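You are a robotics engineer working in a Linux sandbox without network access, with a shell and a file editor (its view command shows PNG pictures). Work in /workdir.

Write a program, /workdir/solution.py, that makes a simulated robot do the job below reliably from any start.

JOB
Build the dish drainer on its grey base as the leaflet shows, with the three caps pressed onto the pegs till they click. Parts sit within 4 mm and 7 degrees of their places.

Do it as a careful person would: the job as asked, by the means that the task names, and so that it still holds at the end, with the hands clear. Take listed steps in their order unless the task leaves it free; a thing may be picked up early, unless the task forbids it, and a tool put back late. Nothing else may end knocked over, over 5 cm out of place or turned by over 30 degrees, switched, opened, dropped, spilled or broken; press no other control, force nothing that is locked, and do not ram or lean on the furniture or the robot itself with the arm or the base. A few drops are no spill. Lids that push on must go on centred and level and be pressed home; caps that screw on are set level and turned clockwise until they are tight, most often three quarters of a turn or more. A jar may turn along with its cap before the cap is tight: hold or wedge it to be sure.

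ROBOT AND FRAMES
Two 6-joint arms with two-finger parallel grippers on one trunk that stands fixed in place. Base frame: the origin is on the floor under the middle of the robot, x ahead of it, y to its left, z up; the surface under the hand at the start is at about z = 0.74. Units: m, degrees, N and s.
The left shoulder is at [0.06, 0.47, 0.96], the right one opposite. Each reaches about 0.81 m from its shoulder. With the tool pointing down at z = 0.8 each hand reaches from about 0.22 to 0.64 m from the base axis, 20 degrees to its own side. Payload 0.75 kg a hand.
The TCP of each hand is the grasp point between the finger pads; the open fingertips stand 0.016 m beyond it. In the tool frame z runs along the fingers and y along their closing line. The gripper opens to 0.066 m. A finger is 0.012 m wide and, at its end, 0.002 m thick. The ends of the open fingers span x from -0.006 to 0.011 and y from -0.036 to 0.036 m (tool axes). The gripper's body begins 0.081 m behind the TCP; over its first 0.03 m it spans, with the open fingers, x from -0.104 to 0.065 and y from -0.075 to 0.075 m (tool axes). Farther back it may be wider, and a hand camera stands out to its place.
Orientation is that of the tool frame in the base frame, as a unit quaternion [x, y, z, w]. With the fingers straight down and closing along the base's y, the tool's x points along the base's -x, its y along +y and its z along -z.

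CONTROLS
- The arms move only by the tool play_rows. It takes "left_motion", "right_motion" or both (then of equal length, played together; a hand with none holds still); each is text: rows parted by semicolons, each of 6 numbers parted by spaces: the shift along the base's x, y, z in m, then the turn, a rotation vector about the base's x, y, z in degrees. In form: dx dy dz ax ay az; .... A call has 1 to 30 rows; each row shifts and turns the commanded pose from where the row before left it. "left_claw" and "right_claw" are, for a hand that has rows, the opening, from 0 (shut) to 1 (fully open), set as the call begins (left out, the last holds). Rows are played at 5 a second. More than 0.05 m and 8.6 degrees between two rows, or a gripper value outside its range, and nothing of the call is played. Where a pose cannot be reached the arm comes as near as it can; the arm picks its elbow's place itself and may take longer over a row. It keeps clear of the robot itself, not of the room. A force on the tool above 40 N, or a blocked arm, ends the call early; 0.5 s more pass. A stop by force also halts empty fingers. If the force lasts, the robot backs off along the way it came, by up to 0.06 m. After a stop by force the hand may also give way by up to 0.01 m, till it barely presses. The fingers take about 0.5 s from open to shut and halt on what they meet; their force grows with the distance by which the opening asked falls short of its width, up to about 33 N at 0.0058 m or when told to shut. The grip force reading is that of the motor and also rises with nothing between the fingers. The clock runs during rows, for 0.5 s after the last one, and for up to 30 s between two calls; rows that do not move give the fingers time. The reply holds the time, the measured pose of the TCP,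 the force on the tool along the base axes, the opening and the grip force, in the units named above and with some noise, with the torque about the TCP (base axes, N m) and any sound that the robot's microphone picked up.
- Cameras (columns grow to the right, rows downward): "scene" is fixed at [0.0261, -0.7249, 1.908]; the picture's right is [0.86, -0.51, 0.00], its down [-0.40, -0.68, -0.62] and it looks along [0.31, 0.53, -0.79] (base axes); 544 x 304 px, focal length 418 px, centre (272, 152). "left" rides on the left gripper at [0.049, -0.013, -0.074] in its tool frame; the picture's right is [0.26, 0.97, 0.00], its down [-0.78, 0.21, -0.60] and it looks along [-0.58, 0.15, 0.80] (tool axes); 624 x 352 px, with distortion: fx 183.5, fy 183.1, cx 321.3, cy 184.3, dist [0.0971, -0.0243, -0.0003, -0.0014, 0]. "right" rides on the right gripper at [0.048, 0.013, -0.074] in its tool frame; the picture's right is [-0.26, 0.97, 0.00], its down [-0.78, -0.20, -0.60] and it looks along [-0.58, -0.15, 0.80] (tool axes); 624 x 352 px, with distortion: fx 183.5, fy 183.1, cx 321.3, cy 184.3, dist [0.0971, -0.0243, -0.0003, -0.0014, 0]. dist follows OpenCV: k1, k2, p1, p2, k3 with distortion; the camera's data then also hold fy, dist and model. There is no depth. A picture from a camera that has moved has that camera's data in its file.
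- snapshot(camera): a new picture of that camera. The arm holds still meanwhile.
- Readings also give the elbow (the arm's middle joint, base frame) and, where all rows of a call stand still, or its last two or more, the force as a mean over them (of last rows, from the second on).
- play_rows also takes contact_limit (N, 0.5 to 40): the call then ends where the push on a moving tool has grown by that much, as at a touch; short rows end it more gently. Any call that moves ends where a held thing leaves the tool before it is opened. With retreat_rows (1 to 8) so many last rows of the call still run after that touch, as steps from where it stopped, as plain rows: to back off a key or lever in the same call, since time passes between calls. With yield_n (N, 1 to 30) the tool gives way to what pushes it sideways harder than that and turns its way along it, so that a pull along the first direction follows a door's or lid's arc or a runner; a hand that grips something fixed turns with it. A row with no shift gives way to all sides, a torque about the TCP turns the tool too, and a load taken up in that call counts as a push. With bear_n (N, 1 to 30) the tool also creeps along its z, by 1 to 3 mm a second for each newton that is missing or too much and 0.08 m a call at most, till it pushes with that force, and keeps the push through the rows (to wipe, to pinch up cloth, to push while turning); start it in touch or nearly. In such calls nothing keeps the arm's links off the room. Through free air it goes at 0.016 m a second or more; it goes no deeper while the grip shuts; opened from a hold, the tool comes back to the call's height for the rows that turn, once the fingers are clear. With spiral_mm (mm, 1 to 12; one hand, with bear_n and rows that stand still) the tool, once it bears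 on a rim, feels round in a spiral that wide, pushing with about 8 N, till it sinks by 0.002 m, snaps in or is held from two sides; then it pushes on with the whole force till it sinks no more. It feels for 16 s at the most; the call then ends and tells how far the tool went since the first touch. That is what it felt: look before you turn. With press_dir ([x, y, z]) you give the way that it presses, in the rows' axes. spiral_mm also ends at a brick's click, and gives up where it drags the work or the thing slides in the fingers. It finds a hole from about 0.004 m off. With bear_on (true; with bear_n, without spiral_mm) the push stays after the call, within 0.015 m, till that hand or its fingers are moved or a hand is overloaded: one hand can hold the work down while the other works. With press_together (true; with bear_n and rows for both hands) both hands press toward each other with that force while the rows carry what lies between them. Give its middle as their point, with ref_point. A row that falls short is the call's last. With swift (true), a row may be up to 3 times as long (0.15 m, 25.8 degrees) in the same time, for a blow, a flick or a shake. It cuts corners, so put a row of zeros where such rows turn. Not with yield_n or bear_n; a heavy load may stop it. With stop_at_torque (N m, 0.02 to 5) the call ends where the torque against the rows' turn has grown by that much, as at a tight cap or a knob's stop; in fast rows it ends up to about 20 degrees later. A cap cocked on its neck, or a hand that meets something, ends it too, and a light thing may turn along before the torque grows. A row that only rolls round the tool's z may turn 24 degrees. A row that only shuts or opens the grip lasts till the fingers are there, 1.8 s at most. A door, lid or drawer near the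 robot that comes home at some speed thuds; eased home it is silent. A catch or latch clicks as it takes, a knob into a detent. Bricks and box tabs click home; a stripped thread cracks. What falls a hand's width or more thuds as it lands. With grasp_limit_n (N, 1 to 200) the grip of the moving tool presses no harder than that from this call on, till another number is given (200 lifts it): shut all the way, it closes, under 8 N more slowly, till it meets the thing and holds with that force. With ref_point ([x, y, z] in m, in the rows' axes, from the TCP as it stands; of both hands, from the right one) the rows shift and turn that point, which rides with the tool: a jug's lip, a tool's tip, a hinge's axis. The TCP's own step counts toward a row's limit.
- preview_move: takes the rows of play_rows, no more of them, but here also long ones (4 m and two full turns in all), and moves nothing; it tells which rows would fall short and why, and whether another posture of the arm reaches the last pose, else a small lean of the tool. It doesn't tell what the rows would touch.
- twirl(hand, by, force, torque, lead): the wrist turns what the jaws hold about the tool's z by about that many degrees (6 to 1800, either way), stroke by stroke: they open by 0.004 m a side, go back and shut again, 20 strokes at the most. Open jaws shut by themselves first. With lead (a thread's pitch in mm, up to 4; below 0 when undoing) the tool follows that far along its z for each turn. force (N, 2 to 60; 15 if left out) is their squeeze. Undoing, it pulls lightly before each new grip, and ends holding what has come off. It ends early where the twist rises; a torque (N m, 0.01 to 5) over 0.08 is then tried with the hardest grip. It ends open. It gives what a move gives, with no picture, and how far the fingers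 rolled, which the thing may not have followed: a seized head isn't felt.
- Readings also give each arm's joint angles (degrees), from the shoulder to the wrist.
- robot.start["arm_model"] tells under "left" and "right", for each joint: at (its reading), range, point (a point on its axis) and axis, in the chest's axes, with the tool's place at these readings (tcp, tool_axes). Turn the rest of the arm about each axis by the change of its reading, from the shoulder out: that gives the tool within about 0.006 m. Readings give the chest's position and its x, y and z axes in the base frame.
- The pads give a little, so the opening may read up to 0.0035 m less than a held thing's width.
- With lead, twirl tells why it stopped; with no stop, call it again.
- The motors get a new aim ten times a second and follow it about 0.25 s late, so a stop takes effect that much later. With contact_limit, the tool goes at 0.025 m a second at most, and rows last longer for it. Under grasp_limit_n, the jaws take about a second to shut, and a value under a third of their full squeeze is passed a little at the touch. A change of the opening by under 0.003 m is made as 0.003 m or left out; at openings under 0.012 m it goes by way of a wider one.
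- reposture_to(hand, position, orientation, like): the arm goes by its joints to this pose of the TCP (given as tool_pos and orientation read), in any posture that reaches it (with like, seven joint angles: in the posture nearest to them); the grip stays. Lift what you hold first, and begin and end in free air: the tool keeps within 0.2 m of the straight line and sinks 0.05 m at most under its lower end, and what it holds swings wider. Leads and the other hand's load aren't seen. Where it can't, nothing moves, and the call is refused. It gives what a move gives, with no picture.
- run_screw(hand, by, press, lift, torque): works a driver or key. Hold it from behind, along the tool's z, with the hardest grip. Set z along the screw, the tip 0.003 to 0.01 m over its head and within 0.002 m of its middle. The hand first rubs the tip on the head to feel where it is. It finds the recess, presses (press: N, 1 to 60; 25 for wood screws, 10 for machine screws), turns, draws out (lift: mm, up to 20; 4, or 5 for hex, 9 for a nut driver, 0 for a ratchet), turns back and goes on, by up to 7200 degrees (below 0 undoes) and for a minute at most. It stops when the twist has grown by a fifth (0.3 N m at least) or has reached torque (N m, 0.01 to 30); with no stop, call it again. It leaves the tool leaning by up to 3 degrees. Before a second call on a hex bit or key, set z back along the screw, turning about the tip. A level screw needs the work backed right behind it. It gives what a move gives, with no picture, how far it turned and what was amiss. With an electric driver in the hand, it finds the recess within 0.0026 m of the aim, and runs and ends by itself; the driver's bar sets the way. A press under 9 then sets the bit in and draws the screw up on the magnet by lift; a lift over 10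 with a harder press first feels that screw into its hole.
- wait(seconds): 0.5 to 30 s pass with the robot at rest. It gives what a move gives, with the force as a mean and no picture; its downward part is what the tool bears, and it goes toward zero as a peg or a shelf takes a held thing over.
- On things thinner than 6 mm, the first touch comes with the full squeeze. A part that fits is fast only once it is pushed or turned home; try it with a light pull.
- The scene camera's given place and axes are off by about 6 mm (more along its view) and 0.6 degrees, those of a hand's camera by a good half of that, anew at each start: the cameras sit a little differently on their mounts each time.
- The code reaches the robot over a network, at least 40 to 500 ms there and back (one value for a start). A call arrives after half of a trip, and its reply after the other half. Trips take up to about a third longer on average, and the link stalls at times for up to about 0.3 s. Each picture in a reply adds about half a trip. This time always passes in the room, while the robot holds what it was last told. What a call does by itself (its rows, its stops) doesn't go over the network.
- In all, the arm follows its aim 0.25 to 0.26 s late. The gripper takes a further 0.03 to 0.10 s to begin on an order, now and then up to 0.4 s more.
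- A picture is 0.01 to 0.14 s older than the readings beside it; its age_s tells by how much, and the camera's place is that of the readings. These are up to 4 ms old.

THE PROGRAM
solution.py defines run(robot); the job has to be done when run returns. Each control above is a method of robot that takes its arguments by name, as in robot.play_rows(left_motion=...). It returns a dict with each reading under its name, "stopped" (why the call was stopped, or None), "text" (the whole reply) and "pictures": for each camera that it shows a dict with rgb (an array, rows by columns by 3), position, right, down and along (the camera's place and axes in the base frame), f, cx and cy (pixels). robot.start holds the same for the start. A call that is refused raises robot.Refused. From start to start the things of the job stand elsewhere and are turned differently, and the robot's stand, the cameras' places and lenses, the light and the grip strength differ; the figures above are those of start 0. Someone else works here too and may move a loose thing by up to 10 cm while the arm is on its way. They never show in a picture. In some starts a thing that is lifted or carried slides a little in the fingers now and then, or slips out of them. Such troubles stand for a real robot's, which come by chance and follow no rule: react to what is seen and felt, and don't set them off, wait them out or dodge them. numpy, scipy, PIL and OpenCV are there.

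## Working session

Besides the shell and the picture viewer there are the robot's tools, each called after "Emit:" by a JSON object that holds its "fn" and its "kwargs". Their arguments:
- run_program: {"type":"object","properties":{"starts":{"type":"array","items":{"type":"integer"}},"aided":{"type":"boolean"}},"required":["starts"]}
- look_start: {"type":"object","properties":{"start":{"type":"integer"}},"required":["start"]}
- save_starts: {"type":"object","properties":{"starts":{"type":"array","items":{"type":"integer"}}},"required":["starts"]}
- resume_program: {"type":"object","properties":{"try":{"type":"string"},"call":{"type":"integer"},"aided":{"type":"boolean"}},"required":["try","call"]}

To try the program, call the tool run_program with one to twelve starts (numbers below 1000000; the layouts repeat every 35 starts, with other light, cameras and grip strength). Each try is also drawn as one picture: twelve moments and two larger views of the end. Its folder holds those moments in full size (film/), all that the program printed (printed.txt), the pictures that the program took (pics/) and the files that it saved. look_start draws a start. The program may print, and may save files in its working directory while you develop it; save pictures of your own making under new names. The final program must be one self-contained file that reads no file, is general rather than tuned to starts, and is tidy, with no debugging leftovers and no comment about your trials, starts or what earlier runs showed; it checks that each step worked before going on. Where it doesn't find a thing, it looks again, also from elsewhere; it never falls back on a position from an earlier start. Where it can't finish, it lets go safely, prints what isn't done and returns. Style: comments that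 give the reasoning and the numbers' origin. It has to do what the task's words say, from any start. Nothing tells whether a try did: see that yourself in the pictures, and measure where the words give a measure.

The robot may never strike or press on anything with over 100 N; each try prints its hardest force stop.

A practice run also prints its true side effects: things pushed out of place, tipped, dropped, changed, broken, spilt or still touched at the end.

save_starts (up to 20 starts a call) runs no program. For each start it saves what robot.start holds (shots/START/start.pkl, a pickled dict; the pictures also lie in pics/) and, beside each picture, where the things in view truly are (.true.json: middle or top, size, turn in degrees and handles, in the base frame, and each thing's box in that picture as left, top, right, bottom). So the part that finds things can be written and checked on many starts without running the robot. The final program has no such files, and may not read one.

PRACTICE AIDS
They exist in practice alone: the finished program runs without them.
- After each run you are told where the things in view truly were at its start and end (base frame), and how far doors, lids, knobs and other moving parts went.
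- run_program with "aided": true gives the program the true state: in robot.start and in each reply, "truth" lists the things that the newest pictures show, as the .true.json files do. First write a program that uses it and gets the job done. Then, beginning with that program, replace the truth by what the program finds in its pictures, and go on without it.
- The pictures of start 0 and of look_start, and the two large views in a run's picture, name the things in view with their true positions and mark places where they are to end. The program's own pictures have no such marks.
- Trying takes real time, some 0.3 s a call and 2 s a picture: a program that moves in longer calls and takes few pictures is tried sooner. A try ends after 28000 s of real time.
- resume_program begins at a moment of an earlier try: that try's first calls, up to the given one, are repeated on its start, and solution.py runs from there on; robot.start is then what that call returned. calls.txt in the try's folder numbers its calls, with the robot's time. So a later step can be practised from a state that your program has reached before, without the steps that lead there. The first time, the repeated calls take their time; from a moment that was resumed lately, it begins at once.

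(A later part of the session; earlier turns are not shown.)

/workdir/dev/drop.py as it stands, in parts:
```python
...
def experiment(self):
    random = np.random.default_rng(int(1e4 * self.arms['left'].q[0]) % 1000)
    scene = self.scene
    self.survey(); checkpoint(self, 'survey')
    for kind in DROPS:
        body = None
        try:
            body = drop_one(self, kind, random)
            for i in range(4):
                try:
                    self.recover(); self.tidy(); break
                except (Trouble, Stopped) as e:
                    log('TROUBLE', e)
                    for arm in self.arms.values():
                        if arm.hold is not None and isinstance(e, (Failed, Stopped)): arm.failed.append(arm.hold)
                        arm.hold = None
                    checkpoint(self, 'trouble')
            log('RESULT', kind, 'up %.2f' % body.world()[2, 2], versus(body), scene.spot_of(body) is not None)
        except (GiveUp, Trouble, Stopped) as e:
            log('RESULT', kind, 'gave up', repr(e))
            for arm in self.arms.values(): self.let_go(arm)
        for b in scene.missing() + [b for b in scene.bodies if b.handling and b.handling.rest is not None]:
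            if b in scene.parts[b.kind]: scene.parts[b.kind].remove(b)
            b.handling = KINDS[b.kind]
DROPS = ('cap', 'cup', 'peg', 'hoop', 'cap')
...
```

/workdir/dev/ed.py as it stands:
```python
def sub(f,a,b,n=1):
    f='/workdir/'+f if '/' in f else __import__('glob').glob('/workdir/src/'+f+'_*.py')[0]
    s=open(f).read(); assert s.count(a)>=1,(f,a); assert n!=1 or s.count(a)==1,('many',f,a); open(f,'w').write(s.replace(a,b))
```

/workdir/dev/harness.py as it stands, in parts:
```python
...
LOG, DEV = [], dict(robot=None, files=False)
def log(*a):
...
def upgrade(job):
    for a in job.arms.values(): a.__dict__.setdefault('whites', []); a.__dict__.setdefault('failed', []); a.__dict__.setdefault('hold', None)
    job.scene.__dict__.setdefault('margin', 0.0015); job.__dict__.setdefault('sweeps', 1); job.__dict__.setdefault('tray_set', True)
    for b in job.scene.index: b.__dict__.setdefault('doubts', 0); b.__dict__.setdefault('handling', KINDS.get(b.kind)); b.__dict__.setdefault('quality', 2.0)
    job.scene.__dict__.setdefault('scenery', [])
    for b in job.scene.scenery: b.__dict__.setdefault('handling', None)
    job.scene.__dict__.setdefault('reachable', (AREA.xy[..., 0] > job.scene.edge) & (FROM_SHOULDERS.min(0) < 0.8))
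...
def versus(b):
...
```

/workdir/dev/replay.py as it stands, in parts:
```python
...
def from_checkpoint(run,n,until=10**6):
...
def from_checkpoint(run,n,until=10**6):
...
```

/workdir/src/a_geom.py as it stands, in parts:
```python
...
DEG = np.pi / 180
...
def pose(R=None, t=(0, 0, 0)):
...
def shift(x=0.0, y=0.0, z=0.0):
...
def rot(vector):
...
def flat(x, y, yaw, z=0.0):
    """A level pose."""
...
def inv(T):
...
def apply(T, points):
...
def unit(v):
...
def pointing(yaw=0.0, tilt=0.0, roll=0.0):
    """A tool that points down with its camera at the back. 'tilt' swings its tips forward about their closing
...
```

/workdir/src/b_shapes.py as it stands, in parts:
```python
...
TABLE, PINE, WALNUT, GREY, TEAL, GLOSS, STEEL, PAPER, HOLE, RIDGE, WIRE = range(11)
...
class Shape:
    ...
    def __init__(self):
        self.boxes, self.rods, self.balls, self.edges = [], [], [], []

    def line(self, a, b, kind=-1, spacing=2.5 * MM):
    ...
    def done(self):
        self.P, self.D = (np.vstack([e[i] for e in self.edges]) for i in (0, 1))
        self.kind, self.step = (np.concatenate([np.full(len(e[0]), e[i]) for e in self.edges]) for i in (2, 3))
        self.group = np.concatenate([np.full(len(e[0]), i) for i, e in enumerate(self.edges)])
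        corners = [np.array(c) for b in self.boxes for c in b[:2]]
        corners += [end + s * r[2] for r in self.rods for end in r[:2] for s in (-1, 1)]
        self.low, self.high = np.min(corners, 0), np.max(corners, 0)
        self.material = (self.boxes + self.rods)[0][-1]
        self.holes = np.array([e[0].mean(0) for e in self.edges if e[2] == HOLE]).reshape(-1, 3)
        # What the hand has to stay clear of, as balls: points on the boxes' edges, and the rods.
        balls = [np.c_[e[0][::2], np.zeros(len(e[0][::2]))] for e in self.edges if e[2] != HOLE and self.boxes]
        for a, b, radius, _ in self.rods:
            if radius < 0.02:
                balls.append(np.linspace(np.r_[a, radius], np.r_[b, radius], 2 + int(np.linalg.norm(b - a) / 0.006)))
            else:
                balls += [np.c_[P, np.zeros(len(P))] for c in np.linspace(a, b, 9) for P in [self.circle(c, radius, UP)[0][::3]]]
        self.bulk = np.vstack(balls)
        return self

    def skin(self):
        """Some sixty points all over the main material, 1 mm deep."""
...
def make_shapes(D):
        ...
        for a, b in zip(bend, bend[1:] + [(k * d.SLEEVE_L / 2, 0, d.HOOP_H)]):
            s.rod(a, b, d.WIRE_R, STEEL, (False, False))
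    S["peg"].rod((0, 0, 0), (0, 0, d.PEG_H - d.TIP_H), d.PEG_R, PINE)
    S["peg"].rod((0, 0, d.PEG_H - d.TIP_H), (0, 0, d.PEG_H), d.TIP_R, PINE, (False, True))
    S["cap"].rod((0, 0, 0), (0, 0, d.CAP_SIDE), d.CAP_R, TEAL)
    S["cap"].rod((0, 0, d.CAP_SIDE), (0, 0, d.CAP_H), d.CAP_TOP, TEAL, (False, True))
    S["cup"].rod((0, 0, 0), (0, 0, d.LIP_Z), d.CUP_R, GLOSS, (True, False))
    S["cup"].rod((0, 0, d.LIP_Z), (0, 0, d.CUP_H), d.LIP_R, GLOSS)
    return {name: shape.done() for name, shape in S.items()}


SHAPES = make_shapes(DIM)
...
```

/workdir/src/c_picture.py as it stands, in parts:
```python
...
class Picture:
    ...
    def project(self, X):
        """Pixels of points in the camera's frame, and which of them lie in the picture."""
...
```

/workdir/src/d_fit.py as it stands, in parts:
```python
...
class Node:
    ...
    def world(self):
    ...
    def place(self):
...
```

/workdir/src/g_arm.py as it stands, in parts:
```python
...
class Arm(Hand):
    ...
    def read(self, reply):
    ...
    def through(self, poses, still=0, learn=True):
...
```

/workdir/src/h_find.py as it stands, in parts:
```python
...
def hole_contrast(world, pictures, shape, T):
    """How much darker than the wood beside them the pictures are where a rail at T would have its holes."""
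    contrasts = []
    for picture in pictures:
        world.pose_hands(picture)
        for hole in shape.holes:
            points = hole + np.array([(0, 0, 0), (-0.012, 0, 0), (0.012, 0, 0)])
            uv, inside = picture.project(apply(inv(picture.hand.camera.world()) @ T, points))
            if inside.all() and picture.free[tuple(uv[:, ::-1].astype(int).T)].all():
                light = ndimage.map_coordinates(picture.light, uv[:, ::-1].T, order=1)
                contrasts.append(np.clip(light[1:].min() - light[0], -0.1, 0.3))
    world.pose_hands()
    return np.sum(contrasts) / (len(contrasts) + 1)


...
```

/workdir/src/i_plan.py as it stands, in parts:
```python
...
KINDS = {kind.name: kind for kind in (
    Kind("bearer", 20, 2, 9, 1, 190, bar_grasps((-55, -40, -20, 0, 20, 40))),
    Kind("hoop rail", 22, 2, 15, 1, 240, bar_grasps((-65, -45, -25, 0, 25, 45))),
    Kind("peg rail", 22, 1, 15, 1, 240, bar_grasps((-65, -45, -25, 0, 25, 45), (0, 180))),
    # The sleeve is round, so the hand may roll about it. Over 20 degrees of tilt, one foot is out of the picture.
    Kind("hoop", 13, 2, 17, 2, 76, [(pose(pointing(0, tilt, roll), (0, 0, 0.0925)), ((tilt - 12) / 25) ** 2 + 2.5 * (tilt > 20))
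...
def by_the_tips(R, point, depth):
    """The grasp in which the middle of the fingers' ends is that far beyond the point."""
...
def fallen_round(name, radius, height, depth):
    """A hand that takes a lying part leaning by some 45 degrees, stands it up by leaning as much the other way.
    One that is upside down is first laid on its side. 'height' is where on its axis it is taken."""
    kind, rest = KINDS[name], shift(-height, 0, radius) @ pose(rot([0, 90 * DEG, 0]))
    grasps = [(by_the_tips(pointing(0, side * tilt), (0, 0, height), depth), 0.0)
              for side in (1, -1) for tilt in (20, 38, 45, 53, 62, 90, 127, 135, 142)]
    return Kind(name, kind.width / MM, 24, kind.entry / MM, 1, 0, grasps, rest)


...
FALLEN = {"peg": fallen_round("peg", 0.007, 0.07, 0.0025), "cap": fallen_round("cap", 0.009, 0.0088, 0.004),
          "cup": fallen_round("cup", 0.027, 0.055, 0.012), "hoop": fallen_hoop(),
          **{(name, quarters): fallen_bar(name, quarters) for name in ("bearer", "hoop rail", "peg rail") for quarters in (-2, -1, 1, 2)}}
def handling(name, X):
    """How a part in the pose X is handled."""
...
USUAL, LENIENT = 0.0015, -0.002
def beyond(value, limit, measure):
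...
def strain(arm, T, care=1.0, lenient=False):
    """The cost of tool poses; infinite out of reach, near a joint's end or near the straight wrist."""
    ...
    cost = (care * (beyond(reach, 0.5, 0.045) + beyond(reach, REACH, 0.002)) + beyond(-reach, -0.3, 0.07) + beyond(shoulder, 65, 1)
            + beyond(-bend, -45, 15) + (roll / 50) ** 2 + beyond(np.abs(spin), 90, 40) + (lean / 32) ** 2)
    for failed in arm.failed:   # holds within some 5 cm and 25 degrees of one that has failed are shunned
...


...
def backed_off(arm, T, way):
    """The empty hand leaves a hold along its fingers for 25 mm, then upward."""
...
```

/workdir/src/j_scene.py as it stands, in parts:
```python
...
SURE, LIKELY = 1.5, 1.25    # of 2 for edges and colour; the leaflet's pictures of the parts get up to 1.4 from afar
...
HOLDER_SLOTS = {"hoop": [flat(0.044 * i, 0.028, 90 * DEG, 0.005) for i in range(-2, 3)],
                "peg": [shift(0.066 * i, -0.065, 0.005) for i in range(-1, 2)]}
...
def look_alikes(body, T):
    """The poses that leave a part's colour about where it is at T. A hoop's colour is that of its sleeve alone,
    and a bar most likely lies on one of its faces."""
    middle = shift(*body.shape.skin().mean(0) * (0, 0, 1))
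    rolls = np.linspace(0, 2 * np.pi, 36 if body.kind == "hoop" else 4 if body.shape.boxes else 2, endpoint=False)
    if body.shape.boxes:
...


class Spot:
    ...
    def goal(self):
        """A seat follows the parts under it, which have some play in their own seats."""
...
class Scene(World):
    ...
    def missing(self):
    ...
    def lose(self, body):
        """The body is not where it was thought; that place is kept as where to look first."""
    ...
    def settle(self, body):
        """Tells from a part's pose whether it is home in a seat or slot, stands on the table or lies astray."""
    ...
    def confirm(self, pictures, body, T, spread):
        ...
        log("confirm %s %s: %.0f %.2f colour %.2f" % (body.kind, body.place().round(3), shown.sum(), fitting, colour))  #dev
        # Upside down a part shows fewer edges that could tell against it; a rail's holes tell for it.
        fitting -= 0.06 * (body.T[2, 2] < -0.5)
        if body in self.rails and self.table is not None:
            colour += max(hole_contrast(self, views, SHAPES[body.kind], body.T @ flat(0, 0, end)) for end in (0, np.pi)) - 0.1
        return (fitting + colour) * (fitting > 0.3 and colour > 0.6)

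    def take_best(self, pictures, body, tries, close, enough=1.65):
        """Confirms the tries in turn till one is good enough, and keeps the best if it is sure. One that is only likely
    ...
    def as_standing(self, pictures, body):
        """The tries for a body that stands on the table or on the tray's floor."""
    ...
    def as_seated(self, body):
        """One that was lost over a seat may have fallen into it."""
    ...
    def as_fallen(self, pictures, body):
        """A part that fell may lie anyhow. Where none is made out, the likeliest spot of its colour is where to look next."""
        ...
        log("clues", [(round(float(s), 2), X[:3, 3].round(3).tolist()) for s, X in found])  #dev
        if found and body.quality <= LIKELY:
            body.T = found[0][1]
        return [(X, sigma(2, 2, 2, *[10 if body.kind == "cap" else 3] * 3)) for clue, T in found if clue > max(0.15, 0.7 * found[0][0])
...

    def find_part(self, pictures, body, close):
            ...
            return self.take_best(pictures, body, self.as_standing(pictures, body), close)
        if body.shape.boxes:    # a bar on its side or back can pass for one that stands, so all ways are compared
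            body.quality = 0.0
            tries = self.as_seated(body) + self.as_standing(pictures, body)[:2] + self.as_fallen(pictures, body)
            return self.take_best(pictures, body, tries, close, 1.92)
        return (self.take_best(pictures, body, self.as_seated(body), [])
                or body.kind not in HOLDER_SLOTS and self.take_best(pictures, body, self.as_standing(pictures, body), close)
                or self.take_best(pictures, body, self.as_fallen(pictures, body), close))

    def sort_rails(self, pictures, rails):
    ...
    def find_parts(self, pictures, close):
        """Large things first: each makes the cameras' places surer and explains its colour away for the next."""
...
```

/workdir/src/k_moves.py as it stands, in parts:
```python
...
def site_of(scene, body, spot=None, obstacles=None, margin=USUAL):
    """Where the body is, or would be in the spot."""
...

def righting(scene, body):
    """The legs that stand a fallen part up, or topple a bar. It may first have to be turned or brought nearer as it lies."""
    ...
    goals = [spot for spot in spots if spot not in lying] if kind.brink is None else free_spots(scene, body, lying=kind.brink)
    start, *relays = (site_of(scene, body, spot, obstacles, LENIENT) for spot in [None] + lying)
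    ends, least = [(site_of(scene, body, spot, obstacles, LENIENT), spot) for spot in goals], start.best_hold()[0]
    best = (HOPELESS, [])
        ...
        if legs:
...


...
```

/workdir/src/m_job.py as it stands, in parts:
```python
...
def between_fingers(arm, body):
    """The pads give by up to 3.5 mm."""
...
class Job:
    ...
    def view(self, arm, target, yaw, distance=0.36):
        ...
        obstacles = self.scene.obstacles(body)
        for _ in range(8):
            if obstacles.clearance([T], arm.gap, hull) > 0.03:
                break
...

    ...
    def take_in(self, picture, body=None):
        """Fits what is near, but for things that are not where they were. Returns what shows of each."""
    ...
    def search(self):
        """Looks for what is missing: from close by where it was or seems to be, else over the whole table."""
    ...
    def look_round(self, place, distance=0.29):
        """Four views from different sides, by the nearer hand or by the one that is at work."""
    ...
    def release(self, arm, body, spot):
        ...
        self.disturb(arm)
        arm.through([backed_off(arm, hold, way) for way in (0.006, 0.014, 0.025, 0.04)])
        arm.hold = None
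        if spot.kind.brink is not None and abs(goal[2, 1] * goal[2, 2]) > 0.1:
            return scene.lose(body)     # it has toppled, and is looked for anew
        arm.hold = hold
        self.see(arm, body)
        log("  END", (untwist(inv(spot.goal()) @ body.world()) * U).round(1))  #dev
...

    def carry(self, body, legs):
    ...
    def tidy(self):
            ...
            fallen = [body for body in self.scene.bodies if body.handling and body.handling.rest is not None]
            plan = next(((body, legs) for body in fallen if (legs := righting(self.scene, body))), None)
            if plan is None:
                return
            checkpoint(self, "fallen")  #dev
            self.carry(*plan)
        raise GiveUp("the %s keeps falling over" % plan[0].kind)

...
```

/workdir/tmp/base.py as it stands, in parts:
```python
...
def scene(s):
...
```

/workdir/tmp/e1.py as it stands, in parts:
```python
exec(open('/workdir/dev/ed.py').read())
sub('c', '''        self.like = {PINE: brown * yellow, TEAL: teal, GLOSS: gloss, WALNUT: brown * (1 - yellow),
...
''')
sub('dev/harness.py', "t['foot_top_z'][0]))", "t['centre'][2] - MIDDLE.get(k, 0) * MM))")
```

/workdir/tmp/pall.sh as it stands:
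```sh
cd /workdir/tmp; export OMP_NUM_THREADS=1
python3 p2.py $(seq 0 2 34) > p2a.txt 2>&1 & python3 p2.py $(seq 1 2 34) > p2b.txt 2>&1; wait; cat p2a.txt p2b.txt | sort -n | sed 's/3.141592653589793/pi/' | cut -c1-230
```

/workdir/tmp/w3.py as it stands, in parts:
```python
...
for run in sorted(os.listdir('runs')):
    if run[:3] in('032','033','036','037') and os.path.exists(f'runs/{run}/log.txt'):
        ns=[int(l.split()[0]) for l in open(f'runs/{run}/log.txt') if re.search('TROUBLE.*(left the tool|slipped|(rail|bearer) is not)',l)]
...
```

```bash
cd /workdir; cat > tmp/ed1.py <<'EOF'
exec(open('/workdir/dev/ed.py').read())
sub('b', "        self.boxes, self.rods, self.balls, self.edges = [], [], [], []\n", "        self.boxes, self.rods, self.balls, self.edges, self.holes = [], [], [], [], []\n")
sub('b', "        self.holes = np.array([e[0].mean(0) for e in self.edges if e[2] == HOLE]).reshape(-1, 3)\n", "        self.holes += [e[0].mean(0) for e in self.edges if e[2] == HOLE]\n")
sub('b', """    return {name: shape.done()""", """    for name in ("cap", "cup"):     # each has its socket underneath
        S[name].holes.append(np.zeros(3))
    return {name: shape.done()""")
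sub('h', """    \"\"\"How much darker than the wood beside them the pictures are where a rail at T would have its holes.\"\"\"
    contrasts = []
""", """    \"\"\"How much darker than just beside them the pictures are where a part at T would show its holes.\"\"\"
    contrasts, beside = [], min(0.012, 0.75 * shape.high[0])
""")
sub('h', """            points = hole + np.array([(0, 0, 0), (-0.012, 0, 0), (0.012, 0, 0)])
            uv, inside = picture.project(apply(inv(picture.hand.camera.world()) @ T, points))
            if inside.all() and picture.free""", """            C = inv(T) @ picture.hand.camera.world()
            uv, inside = picture.project(apply(inv(C), hole + np.outer((0, -beside, beside), (1, 0, 0))))
            facing = unit(C[:3, 3] - hole)[2] * (1 if hole[2] else -1) > 0.15
            if facing and inside.all() and picture.free""")
sub('j', """        # Upside down a part shows fewer edges that could tell against it; a rail's holes tell for it.
        fitting -= 0.06 * (body.T[2, 2] < -0.5)
        if body in self.rails and self.table is not None:
            colour += max(hole_contrast(self, views, SHAPES[body.kind], body.T @ flat(0, 0, end)) for end in (0, np.pi)) - 0.1
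        return (fitting + colour) * (fitting > 0.3 and colour > 0.6)
""", """        if fitting < 0.3 or colour < 0.6 or self.table is None:
            return (fitting + colour) * (fitting > 0.3 and colour > 0.6)
        # Which way up it is shows in its holes. Upside down it has fewer edges in view that could tell against it.
        holes = max(hole_contrast(self, pictures, SHAPES[body.kind], body.T @ flat(0, 0, end)) for end in (0, np.pi))
        log("   holes %.2f up %.2f" % (holes, body.T[2, 2]))  #dev
        return fitting + colour + holes - 0.1 * (body in self.rails) - 0.06 * (body.T[2, 2] < -0.5)
""")
sub('j', """        if body.shape.boxes:    # a bar on its side or back can pass for one that stands, so all ways are compared
            body.quality = 0.0
            tries = self.as_seated(body) + self.as_standing(pictures, body)[:2] + self.as_fallen(pictures, body)
            return self.take_best(pictures, body, tries, close, 1.92)
        return (self.take_best(pictures, body, self.as_seated(body), [])
                or body.kind not in HOLDER_SLOTS and self.take_best(pictures, body, self.as_standing(pictures, body), close)
                or self.take_best(pictures, body, self.as_fallen(pictures, body), close))
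""", """        if body.kind in HOLDER_SLOTS and self.take_best(pictures, body, self.as_seated(body), []):
            return True
        # On its side or upside down a part can pass for one that stands, so all ways are compared.
        tries = [] if body.kind in HOLDER_SLOTS else self.as_seated(body) + self.as_standing(pictures, body)[:3]
        return self.take_best(pictures, body, tries + self.as_fallen(pictures, body), close, 1.92 if body.shape.boxes else 2.5)
""")
sub('j', "        if found and body.quality <= LIKELY:\n", "        if found:\n")
sub('m', """        arm.through([backed_off(arm, hold, way) for way in (0.006, 0.014, 0.025, 0.04)])
        arm.hold = None
        if spot.kind.brink is not None and abs(goal[2, 1] * goal[2, 2]) > 0.1:
            return scene.lose(body)     # it has toppled, and is looked for anew
        arm.hold = hold
""", """        fallen = body.handling.rest is not None
        arm.through([backed_off(arm, hold, way) for way in (0.006, 0.014, 0.025, 0.04, 0.06, 0.08)[:6 if fallen else 4]])
        if fallen and not spot.entry:   # it may topple or roll, or have been mistaken end for end
            arm.hold = None
            return scene.lose(body)
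""")
sub('m', "            self.carry(*plan)\n", "            self.carry(plan[0], plan[1][:1])\n")
sub('m', "        for _ in range(8):\n            self.search()", "        for _ in range(10):\n            self.search()")
sub('m', """            plan = next(((body, legs) for body in fallen if (legs := righting(self.scene, body))), None)
""", """            plan = next(((body, legs) for margin in (USUAL, LENIENT) for body in fallen
                         if (legs := righting(self.scene, body, margin))), None)
""")
sub('k', "def righting(scene, body):", "def righting(scene, body, margin):")
sub('k', "site_of(scene, body, spot, obstacles, LENIENT) for spot in [None] + lying)", "site_of(scene, body, spot, obstacles, margin) for spot in [None] + lying)")
sub('k', "(site_of(scene, body, spot, obstacles, LENIENT), spot) for spot in goals]", "(site_of(scene, body, spot, obstacles, margin), spot) for spot in goals]")
sub('i', """    grasps = [(by_the_tips(pointing(0, side * tilt), (0, 0, height), depth), 0.0)""", """    grasps = [(by_the_tips(pointing(0, side * tilt), (0, 0, height), depth), 0.0)""")
sub('i', 'fallen_round("cup", 0.027, 0.055, 0.012)', 'fallen_round("cup", 0.027, 0.058, 0.01)')
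sub('i', "+ (roll / 50) ** 2 + beyond(np.abs(spin), 90, 40) + (lean / 32) ** 2)", "+ (roll / 50) ** 2 + beyond(np.abs(spin), 90, 40) + (lean / 32) ** 2 + beyond(lean, 60, 10))")
sub('dev/drop.py', "            b.handling = KINDS[b.kind]", "            b.handling = KINDS.get(b.kind)")
sub('dev/drop.py', "for b in scene.missing() + [", "for b in [b for b in scene.missing() if b.handling and b.parent is None] + [")
sub('dev/harness.py', "    job.scene.__dict__.setdefault('scenery', [])", "    job.scene.__dict__.setdefault('scenery', [])")
EOF
python3 tmp/ed1.py; cat > tmp/w4.py <<'EOF'
from sv import *
import re
def test(run,n,kinds):
    job=from_checkpoint(run,n); scene=job.scene
    for arm,body in job.load.items():
        if body is not None and not between_fingers(arm,body): scene.lose(body); job.load[arm]=None
    lost=[b for b in scene.missing() if b.parent is None]
    if len(lost)!=1 or lost[0].kind not in kinds: return
    body=lost[0]; place=body.place()
    try: pictures=job.look_round(place)
    except BaseException as e: return
    for p in pictures: job.take_in(p)
    del LOG[:]; t=time.time(); ok=scene.find_parts(pictures,[place]); t=time.time()-t
    if ok: scene.settle(body)
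    X=body.world()
    print(run[:3],run[9:],n,body.kind,bool(ok),'q%.2f'%body.quality,'up %.2f z%.3f'%(X[2,2],X[2,3]),versus(body),'%.0fs'%t,' '.join([l.split(': ')[1].split()[1] if 'confirm' in l else '(%s %s)'%(l.split()[2],l.split()[4][:-1]) for l in LOG if 'confirm' in l or ' holes' in l and 'up' in l]))
for run in sorted(os.listdir('runs')):
    if os.path.exists(f'runs/{run}/log.txt') and run[:3]>='030':
        for l in open(f'runs/{run}/log.txt'):
            if re.search(' DROP (cap|cup)',l) or run[:3] in ('036','037') and re.search('TROUBLE.*(cap|cup) is not',l):
                try: test(run,int(l.split()[0]),('cap','cup'))
                except Exception as e: print(run,repr(e)[:100])
EOF
cd tmp; OMP_NUM_THREADS=1 timeout 570 python3 w4.py 2>&1 | cut -c1-190
```

```text
033 47 405 cap True q1.92 up 1.00 z0.740  T(-145 -245 0 y0.0 t0) 2s 0.92 (0.00 1.0) 0.41 0.85 (-0.08 -1.0) 0.91 (0.00 1.0)
033 47 472 cap True q1.97 up 1.00 z0.740  T(-179 -67 0 y0.0 t0) 3s 0.97 (0.00 1.0) 0.23 0.18 0.93 (-0.08 -1.0) 0.94 (0.00 1.0)
033 47 505 cup True q1.71 up -1.00 z0.874  T(-8 1 1 y-0.0 t179) 3s 0.66 (0.00 1.0) 0.27 0.04 0.70 (0.06 -1.0) 0.47 (0.00 1.0)
033 49 553 cap True q1.62 up -0.98 z0.800  T(-0 7 -3 y-0.0 t167) 3s 0.45 0.18 0.25 0.64 (0.00 0.9) 0.69 (0.00 -0.9)
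033 49 626 cap True q1.69 up 1.00 z0.764  T(87 59 24 y-0.0 t0) 2s 0.32 0.71 (-0.02 -1.0) 0.69 (0.00 1.0)
033 49 655 cup True q1.84 up 0.03 z0.766  T(-1 6 -1 y0.0 t-1) 4s 0.09 0.19 0.00 0.59 (0.00 0.0) 0.53 (0.03 -0.1) 0.22 0.81 (0.00 -0.0) 0.84 (0.00 0.0)
033 50 549 cap True q1.77 up 1.00 z0.785  T(12 -2 -0 y0.0 t5) 2s 0.89 (-0.08 -1.0) 0.81 (0.00 1.0)
033 50 629 cap True q1.79 up 0.99 z0.786  T(2 25 1 y0.0 t6) 2s 0.80 (0.00 0.9) 0.82 (-0.07 -1.0)
033 50 672 cup True q1.68 up 1.00 z0.765  T(14 -1 1 y0.0 t1) 5s 0.31 (0.00 1.0) 0.00 0.16 0.68 (0.00 1.0) 0.59 (0.05 -1.0) 0.68 (0.00 1.0) 0.72 (0.02 -1.0) 0.70 (-0.00 -1.0) 0.57 (0.00 1.0)
033 51 503 cap True q1.75 up 0.99 z0.762  T(4 0 -2 y0.0 t8) 2s 0.45 0.37 (0.00 1.0) 0.33 0.61 (-0.07 -0.9) 0.76 (0.00 0.9)
033 51 570 cap True q1.51 up 0.57 z0.751  T(-111 216 -17 y0.0 t55) 3s 0.45 (0.00 1.0) 0.50 0.48 0.59 (0.00 0.5) 0.55 (-0.08 -0.5)
033 51 605 cup True q1.73 up -0.10 z0.776  T(3 3 4 y-0.0 t7) 3s 0.07 0.14 0.03 0.63 (0.00 0.1) 0.58 (0.15 -0.1)
033 52 539 cap True q1.88 up 1.00 z0.740  T(99 -195 0 y0.0 t0) 3s 0.90 (0.00 1.0) 0.64 (0.00 1.0) 0.22 0.62 (-0.05 -0.9) 0.68 (0.00 0.9)
033 52 615 cap True q1.95 up -1.00 z0.760  T(3 -7 2 y-0.0 t-4) 3s 0.66 (0.00 1.0) 0.90 (0.00 1.0) 0.22 0.78 (0.23 -1.0) 0.69 (0.00 1.0)
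033 52 649 cup True q1.70 up 1.00 z0.740  T(2 -5 -1 y-0.0 t0) 3s 0.00 0.70 (0.00 1.0) 0.08 0.68 (0.00 1.0) 0.59 (0.04 -1.0) 0.70 (0.03 -1.0) 0.55 (0.02 -0.9)
033 54 594 cap True q1.94 up 1.00 z0.740  T(180 494 0 y0.0 t0) 2s 0.94 (0.00 1.0) 0.92 (-0.03 -1.0) 0.93 (0.00 1.0)
033 54 669 cap True q1.82 up 0.99 z0.743  T(87 -10 3 y0.0 t10) 3s 0.82 (0.00 1.0) 0.23 0.44 (0.00 1.0) 0.83 (0.00 0.9) 0.79 (-0.08 -0.9)
033 54 705 cup True q1.80 up 1.00 z0.785  T(2 6 0 y0.0 t0) 6s 0.80 (0.00 1.0) 0.37 (0.00 1.0) 0.10 0.07 0.73 (0.00 1.0) 0.58 (-0.01 -1.0) 0.80 (0.00 1.0) 0.65 (0.04 -1.0) 0.80 (0.00 1.0) 0.7
033 55 468 cap True q1.59 up 1.00 z0.740  T(349 257 -6 y-0.0 t-90) 3s 0.50 (0.00 1.0) 0.82 (0.00 1.0) 0.55 (0.00 0.9) 0.56 (-0.07 -0.9)
033 55 564 cap True q1.58 up 0.90 z0.781  T(36 0 34 y-0.0 t-64) 3s 0.37 (0.00 1.0) 0.38 (0.00 1.0) 0.30 (0.00 1.0) 0.58 (0.00 0.9) 0.61 (-0.08 -0.8)
033 55 603 cup True q1.56 up -0.79 z0.844  T(3 -9 -1 y0.0 t93) 4s 0.00 0.03 0.03 0.20 0.47 (0.03 -0.7) 0.30 (0.00 0.7) 0.46 (0.18 -0.7) 0.33 (0.00 0.7)
033 71 630 cap True q1.74 up 1.00 z0.765  T(-2 0 1 y-0.0 t5) 2s 0.76 (0.00 1.0) 0.69 (-0.07 -1.0)
033 71 699 cap True q1.84 up 1.00 z0.740  T(-146 108 -24 y-0.0 t0) 5s 0.26 0.18 0.84 (0.00 1.0) 0.00 0.00 0.00 0.00 0.00 0.00
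033 71 748 cup True q1.92 up -0.00 z0.770  T(-4 2 3 y0.0 t1) 5s 0.00 0.10 0.10 0.00 0.71 (0.00 0.0) 0.73 (0.18 -0.0) 0.62 (0.00 0.0) 0.76 (0.07 0.0)
033 78 483 cap True q1.51 up 0.97 z0.763  T(0 -1 -1 y-0.0 t-9) 3s 0.14 0.20 0.59 (-0.08 -0.9) 0.55 (0.00 0.9)
033 78 557 cap True q1.42 up -0.99 z0.801  T(67 141 19 y0.0 t147) 4s 0.25 0.55 (0.00 1.0) 0.13 0.15 0.07 0.70 (0.01 -0.9) 0.61 (0.00 0.9)
033 78 587 cup True q1.54 up 0.12 z0.764  T(0 3 1 y-0.0 t-6) 3s 0.00 0.13 0.20 0.01 0.48 (0.00 -0.1) 0.53 (0.04 0.1)
033 81 482 cap True q1.68 up 1.00 z0.762  T(5 -7 2 y-0.0 t2) 3s 0.39 (0.00 1.0) 0.22 0.18 0.70 (0.00 1.0) 0.67 (-0.08 -1.0)
033 81 552 cap True q1.91 up 1.00 z0.740  T(-77 -255 -20 y0.0 t0) 2s 0.91 (0.00 1.0) 0.30 0.85 (-0.03 -1.0) 0.89 (0.00 1.0)
033 81 586 cup True q1.68 up -0.01 z0.767  T(4 -4 -1 y0.0 t2) 4s 0.08 0.16 0.04 0.64 (0.00 -0.0) 0.68 (0.00 -0.0) 0.67 (0.00 -0.0) 0.67 (0.00 -0.0) 0.62 (0.00 -0.0) 0.65 (0.00 -0.0)
039 12 83 cup True q1.76 up 1.00 z0.740  T(-5 3 -1 y-0.0 t0) 4s 0.77 (0.00 1.0) 0.03 0.04 0.79 (-0.01 -1.0) 0.06 0.08 0.02 0.00
039 12 329 cap True q1.60 up 1.00 z0.740  T(-6 3 0 y-0.0 t-90) 2s 0.60 (0.00 1.0) 0.25 0.52 (-0.05 -0.9) 0.64 (0.00 0.9)
039 4 55 cap True q1.83 up 0.99 z0.739  T(74 140 -1 y0.0 t7) 2s 0.81 (0.00 1.0) 0.78 (-0.08 -0.9) 0.85 (0.00 0.9)
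039 4 82 cup True q1.83 up 0.00 z0.766  T(-7 -11 -1 y0.0 t1) 4s 0.11 0.12 0.09 0.70 (0.00 0.0) 0.72 (0.11 0.0) 0.64 (0.00 -0.0) 0.63 (0.02 0.0) 0.73 (0.00 0.0) 0.70 (0.09 0.0)
039 9 55 cap True q1.95 up 1.00 z0.740  T(12 190 0 y-0.0 t0) 2s 0.95 (0.00 1.0) 0.95 (0.00 1.0) 0.93 (-0.03 -1.0)
039 9 87 cup True q1.86 up 1.00 z0.740  T(8 2 -1 y0.0 t0) 4s 0.79 (0.00 1.0) 0.80 (0.00 1.0) 0.07 0.78 (0.03 -1.0) 0.82 (0.00 1.0) 0.78 (0.01 -1.0) 0.83 (0.00 1.0) 0.76 (0.03 -1.0) 0.86 (0.0
039 9 205 cap True q1.94 up 1.00 z0.740  T(138 953 0 y-0.0 t0) 2s 0.94 (0.00 1.0) 0.90 (-0.08 -1.0) 0.93 (0.00 1.0)
```

```bash
cd /workdir; cat > tmp/ed1.py <<'EOF'
exec(open('/workdir/dev/ed.py').read())
sub('j', """        # Which way up it is shows in its holes. Upside down it has fewer edges in view that could tell against it.
""", """        # Which way up it is shows in its holes. A pose that is not level has to fit clearly better than one that is.
""")
sub('j', "- 0.06 * (body.T[2, 2] < -0.5)", "- 0.08 * (body.T[2, 2] < np.cos(2 * DEG))")
sub('j', """    and a bar most likely lies on one of its faces.\"\"\"
    middle = shift(*body.shape.skin().mean(0) * (0, 0, 1))
""", """    a bar most likely lies on one of its faces, and a cap is nearly a ball.\"\"\"
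    middle = shift(*body.shape.skin().mean(0) * (0, 0, 1))
    if body.kind == "cap":
        turns = [(0, 0), (0, 180)] + [(yaw, 90) for yaw in range(0, 360, 45)]
        return [T] + [flat(*(T @ middle)[:2, 3], yaw * DEG, (T @ middle)[2, 3]) @ pose(rot([0, tilt * DEG, 0])) @ inv(middle)
                      for yaw, tilt in turns]
""")
EOF
python3 tmp/ed1.py; cd tmp; sed -i "s/,' '.join(\[l.split.*$/)/" w4.py; sed -i "s/('cap','cup'))/('cap',))/" w4.py;  OMP_NUM_THREADS=1 timeout 570 python3 w4.py 2>&1 | cut -c1-190
```

```text
033 47 405 cap True q1.92 up 1.00 z0.740  T(-145 -245 0 y0.0 t0) 5s
033 47 472 cap True q1.97 up 1.00 z0.740  T(-179 -67 0 y0.0 t0) 6s
033 49 553 cap True q1.74 up 1.00 z0.784  T(-1 7 -1 y0.0 t0) 6s
033 49 626 cap True q1.70 up 1.00 z0.763  T(87 59 23 y-0.0 t0) 6s
033 50 549 cap True q1.82 up 1.00 z0.785  T(12 -2 0 y0.0 t2) 5s
033 50 629 cap True q1.89 up 1.00 z0.787  T(2 25 2 y0.0 t2) 5s
033 51 503 cap True q1.74 up 1.00 z0.762  T(4 1 -2 y0.0 t1) 5s
033 51 570 cap False q1.45 up 0.01 z0.756  T(-110 216 -17 y0.0 t89) 6s
033 52 539 cap True q1.88 up 1.00 z0.740  T(99 -195 0 y0.0 t0) 6s
033 52 615 cap True q1.93 up -1.00 z0.760  T(3 -7 2 y-0.0 t-4) 6s
033 54 594 cap True q1.94 up 1.00 z0.740  T(180 494 0 y0.0 t0) 5s
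033 54 669 cap True q1.82 up 1.00 z0.740  T(88 -9 0 y0.0 t0) 6s
033 55 468 cap True q1.63 up -0.03 z0.756  T(-4 -6 1 y-0.0 t2) 6s
033 55 564 cap True q1.65 up -0.02 z0.789  T(36 1 34 y-0.0 t1) 6s
033 71 630 cap True q1.79 up 1.00 z0.765  T(-1 0 1 y-0.0 t1) 5s
033 71 699 cap True q1.84 up 1.00 z0.740  T(-146 108 -24 y-0.0 t0) 15s
033 78 483 cap True q1.43 up -0.98 z0.779  T(2 0 -2 y-0.0 t145) 6s
033 78 557 cap True q1.58 up 1.00 z0.785  T(68 142 21 y0.0 t-24) 10s
033 81 482 cap True q1.73 up 1.00 z0.762  T(5 -8 2 y0.0 t2) 8s
033 81 552 cap True q1.91 up 1.00 z0.740  T(-77 -255 -20 y0.0 t0) 6s
039 12 329 cap True q1.89 up 0.00 z0.747  T(-5 3 -2 y-0.0 t-0) 6s
039 4 55 cap True q1.81 up 1.00 z0.740  T(74 140 0 y-0.0 t0) 6s
039 9 55 cap True q1.95 up 1.00 z0.740  T(12 189 0 y-0.0 t0) 5s
039 9 205 cap True q1.94 up 1.00 z0.740  T(138 953 0 y-0.0 t0) 5s
```

```bash
cd /workdir; (bash tmp/pall.sh > /dev/null 2>&1 &); for s in 85 106; do n=$(grep -m1 "does not go in" runs/037_start$s/log.txt | cut -d' ' -f1); p=$(awk -v n=$n '$1<=n && /PLACE/{p=$1} END{print p}' runs/037_start$s/log.txt); echo == $s $p $n; awk -v p=$p -v n=$n '$1>=p-14 && $1<=n+60' runs/037_start$s/log.txt | grep -E "PICK|PLACE|plunge|shut|TROUBLE|END|home" | cut -c1-120 | head -20;  awk -v p=$p -v n=$n '$1>=p && $1<=n' runs/037_start$s/log.txt | grep "   see" | sed 's/.*hoop \[/[/' | cut -c1-100 | awk 'NR%3==1' | head -9; done
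```

```text
== 85 448 568
446   shut 0.0093 [-0.7 -0.8 -0.5 0.2 -0.2 -0.2]
448 PLACE right hoop [0.423 0.095 0.768] reach 0.552 lean 39 q456 18 34 42
469   plunge [1.1 -0.1 20.2] 1.1 3 [0.2 0.8 15.6] F [-3.9 -4.9 4.4] sd [0.4 0.4 0.4 0.3] 
480   plunge [-0.5 0.1 19.8] 0.6 0 [-0.5 0.5 16.] F [-4.7 -3.7 5.8] sd [0.2 0.3 0.2 0.3] 
491   plunge [0. -0.2 18.7] 0.5 0 [-0. 0.6 16.3] F [1. -0.8 6.3] sd [0.2 0.2 0.2 0.3] 
508   plunge [0.3 1.1 20.4] 0.7 2 [1.6 2.2 17.6] F [1.5 3. 5.1] sd [0.2 0.2 0.2 0.3] 
519   plunge [-0.6 0.3 21.2] 0.7 0 [-0.2 0.8 16.6] F [0.4 -0.3 5.5] sd [0.2 0.3 0.2 0.3] 
530   plunge [1.1 -0.1 19.9] 0.4 0 [2.5 1.5 17.8] F [1.9 1.8 6.] sd [0.2 0.3 0.2 0.2] 
541   plunge [-0.8 1.2 20.3] 0.4 0 [0.7 2.2 17.4] F [1.3 1.4 6.] sd [0.3 0.4 0.3 0.3] 
555   plunge [-0.5 -2.4 20.1] 1.0 1 [-0.4 -0.6 16.1] F [-0.5 1.2 5.4] sd [0.3 0.3 0.3 0.3] 
566   plunge [1.9 1.4 20.5] 0.8 0 [4.5 2.3 17.6] F [3.1 4.4 5.7] sd [0.2 0.2 0.2 0.2] 
568 TROUBLE the hoop does not go in
569 PLACE right hoop [0.428 0.048 0.768] reach 0.512 lean 41 q456 29 26 29
579   plunge [-0.8 -0.4 19.3] 0.9 1 [-0.5 -0.1 13.2] F [-1.1 -0.2 2.7] sd [0.4 0.4 0.5 0.3] 
580   plunge [-0.8 -0.4 19.3] 0.9 1 [-0.1 -0.2 8.3] F [1. 2.1 3.5] sd [0.4 0.4 0.5 0.3] 
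583   home [0.7 1.1 0.3] 0.4
587   END [-0.1 0.2 0.5 0.1 0.1 0.1]
587 PICK left hoop [0.428 0.048 0.768] reach 0.524 lean 13 q456 4 57 -59
601   shut 0.0114 [1.9 1. 3.9 -0.3 0. 0.2]
603 PLACE left hoop [0.423 0.096 0.768] reach 0.484 lean 14 q456 3 51 -55
[-0.2 -0.1 -0.2 -0.2 0. -0.] 5/0.77 c1.00 T(9 6 -0 y0.8 t-1) tray T(5 3 0 y0.7 t0)
[-0. -0. 0. -0. -0. 0.] 16/0.88 c0.99 T(5 4 -0 y1.0 t0) tray T(5 3 0 y0.7 t0)
[-0. 0. 0. 0. -0. 0.] 17/0.89 c0.99 T(5 4 0 y0.5 t0) tray T(5 3 0 y0.7 t0)
[-0. 0. 0. 0. 0. 0.] 17/0.91 c0.99 T(6 4 0 y0.3 t0) tray T(6 3 0 y0.8 t0)
[-0. -0. -0. -0. 0. -0.] 17/0.78 c0.99 T(5 3 -0 y0.2 t0) tray T(6 3 0 y0.8 t0)
[-0. 0. 0. 0. 0. -0.] 15/0.83 c0.99 T(6 4 -0 y0.1 t0) tray T(6 3 0 y0.8 t0)
[-0. -0. 0. -0. 0. -0.] 16/0.84 c0.99 T(6 4 0 y0.9 t0) tray T(6 3 0 y0.8 t0)
[-0. -0. -0. -0. 0. 0.] 15/0.80 c0.99 T(6 4 0 y0.4 t0) tray T(6 4 0 y0.8 t0)
[-0. 0. 0. 0. -0. 0.] 16/0.92 c0.99 T(5 3 0 y1.1 t0) tray T(6 3 0 y0.8 t0)
== 106 350 478
348   shut 0.0104 [0.5 0.3 0.3 0.1 -0.1 0.2]
350 PLACE right hoop [0.498 0.039 0.768] reach 0.562 lean 39 q456 -29 42 -22
370   plunge [-0.6 0.7 19.9] 1.0 2 [0.2 2.1 16.7] F [2.5 4.3 5.3] sd [0.7 0.6 0.4 0.6] 
387   plunge [-0.2 0.3 20.5] 0.4 2 [2.6 0.1 16.2] F [-6.1 -11.3 3.8] sd [0.7 0.6 0.5 0.6] 
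398   plunge [0.4 0.3 20.9] 0.6 0 [1.3 2.3 16.4] F [1.6 2.1 6.1] sd [0.7 0.6 0.9 0.6] 
415   plunge [0.6 0.4 18.6] 0.9 3 [2.1 2.4 17.1] F [0.3 1.9 5.4] sd [0.8 0.7 0.7 0.7] 
423   plunge [-0.4 0.2 17.] 0.9 0 [1.6 1.2 16.6] F [-8.1 -12.7 5.1] sd [0.9 0.8 0.6 0.8] 
434   plunge [-0.5 -1.3 20.2] 0.4 1 [1. -0.6 15.1] F [2. 3.5 4.8] sd [0.8 0.7 0.9 0.7] 
445   plunge [1.9 0.3 19.9] 0.6 1 [2.1 1.4 16.7] F [-2.9 -3.3 4.5] sd [0.8 0.7 0.7 0.7] 
462   plunge [-1.6 0. 18.4] 0.8 3 [-0.3 0.5 16.6] F [-0.4 2.2 4.6] sd [0.8 0.7 1. 0.7] 
476   plunge [-0.7 -1.6 16.8] 1.3 2 [1.5 -0.5 15.1] F [1.5 3.5 4.3] sd [0.8 0.7 0.6 0.7] 
478 TROUBLE the hoop does not go in
479 PLACE right hoop [0.354 0.043 0.768] reach 0.492 lean 42 q456 -51 38 10
492   plunge [-0.5 0.4 18.5] 0.8 2 [0.2 0. 16.] F [0.3 2.2 5.5] sd [0.7 0.6 0.8 0.6] 
503   plunge [-0.6 0.5 19.9] 0.8 1 [-0.4 0.9 16.1] F [1. 2.8 4.5] sd [0.9 0.7 0.9 0.7] 
517   plunge [-0.2 0.3 19.3] 0.4 2 [-0.7 0.2 15.9] F [0.9 1.1 4.2] sd [0.9 0.8 0.9 0.8] 
525   plunge [0.1 -0.8 18.] 0.6 0 [1. -1.5 10.5] F [0. -5.5 2.6] sd [0.9 0.8 0.9 0.8] 
526   plunge [0.1 -0.8 18.] 0.6 0 [1.1 -0.9 4.9] F [0.4 -2.5 3.3] sd [0.9 0.8 0.9 0.8] 
528   home [1.4 1.5 0.1] 0.3
532   END [0. -0.7 0.1 1.6 -0.3 -0.4]
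[-0.7 0.5 -0.5 0.5 0.2 0.1] 13/0.85 c1.00 T(-1 -3 0 y0.7 t-0) tray T(1 -2 0 y-0.7 t0)
[0. -0. 0. 0. 0. -0.] 26/0.85 c1.00 T(-1 -3 1 y-1.1 t0) tray T(1 -2 0 y-0.7 t0)
[0. -0.1 0. -0. 0. 0.] 24/0.87 c0.99 T(-0 -3 1 y-0.3 t0) tray T(2 -2 0 y-0.7 t0)
[-0.1 0.1 0. 0. 0.1 -0.] 23/0.90 c0.99 T(0 -3 0 y-0.9 t-1) tray T(2 -2 0 y-0.6 t0)
[-0.1 0.1 0. 0.1 0.1 -0.1] 18/1.00 c1.00 T(0 -3 1 y-0.4 t-1) tray T(2 -2 0 y-0.6 t0)
[-0. 1.5 0.1 0.9 0.2 0.1] 20/0.94 c1.00 T(-0 -2 0 y-0.2 t-0) tray T(2 -2 0 y-0.6 t0)
[-0.2 0.1 0. 0. 0.1 -0.1] 17/1.00 c1.00 T(-0 -2 1 y-0.5 t0) tray T(2 -2 0 y-0.6 t0)
[0.2 -0.2 0. -0.2 -0.1 -0.1] 19/0.90 c1.00 T(-0 -2 0 y0.1 t0) tray T(2 -2 0 y-0.6 t0)
```

```bash
cd /workdir; ls; cat tmp/p2a.txt | cut -c1-200 | tail -40; echo ----; cat tmp/p2b.txt | cut -c1-200 | tail -40; wc -l src/*; ps aux | grep python | head
```

```text
dev
explib.py
pics
plot.py
runs
shots
solution.py
src
src_bak_1656
src_bak_1935
start0
tmp
tools.py
----
1 140 [-0.112 -0.075 0.] 0 room 0.057 (5) aside cup [ 0.36 -0.27] tow 1 T[0.43 0.01] 180 | br:8L 1L hl:2L 1L pl:13LL hp:13R 9R 5R 3R 2R pg:3R 1R 1R cp:5R 4R 18R cp:0R 16+3s
    81 src/a_geom.py
   232 src/b_shapes.py
    98 src/c_picture.py
   185 src/d_fit.py
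    61 src/e_kin.py
   343 src/f_world.py
   166 src/g_arm.py
   240 src/h_find.py
   236 src/i_plan.py
   281 src/j_scene.py
   271 src/k_moves.py
   614 src/m_job.py
     4 src/z_run.py
  2812 total
agent    10611  0.0  0.0   4320  2672 ?        S    20:23   0:00 grep python
```

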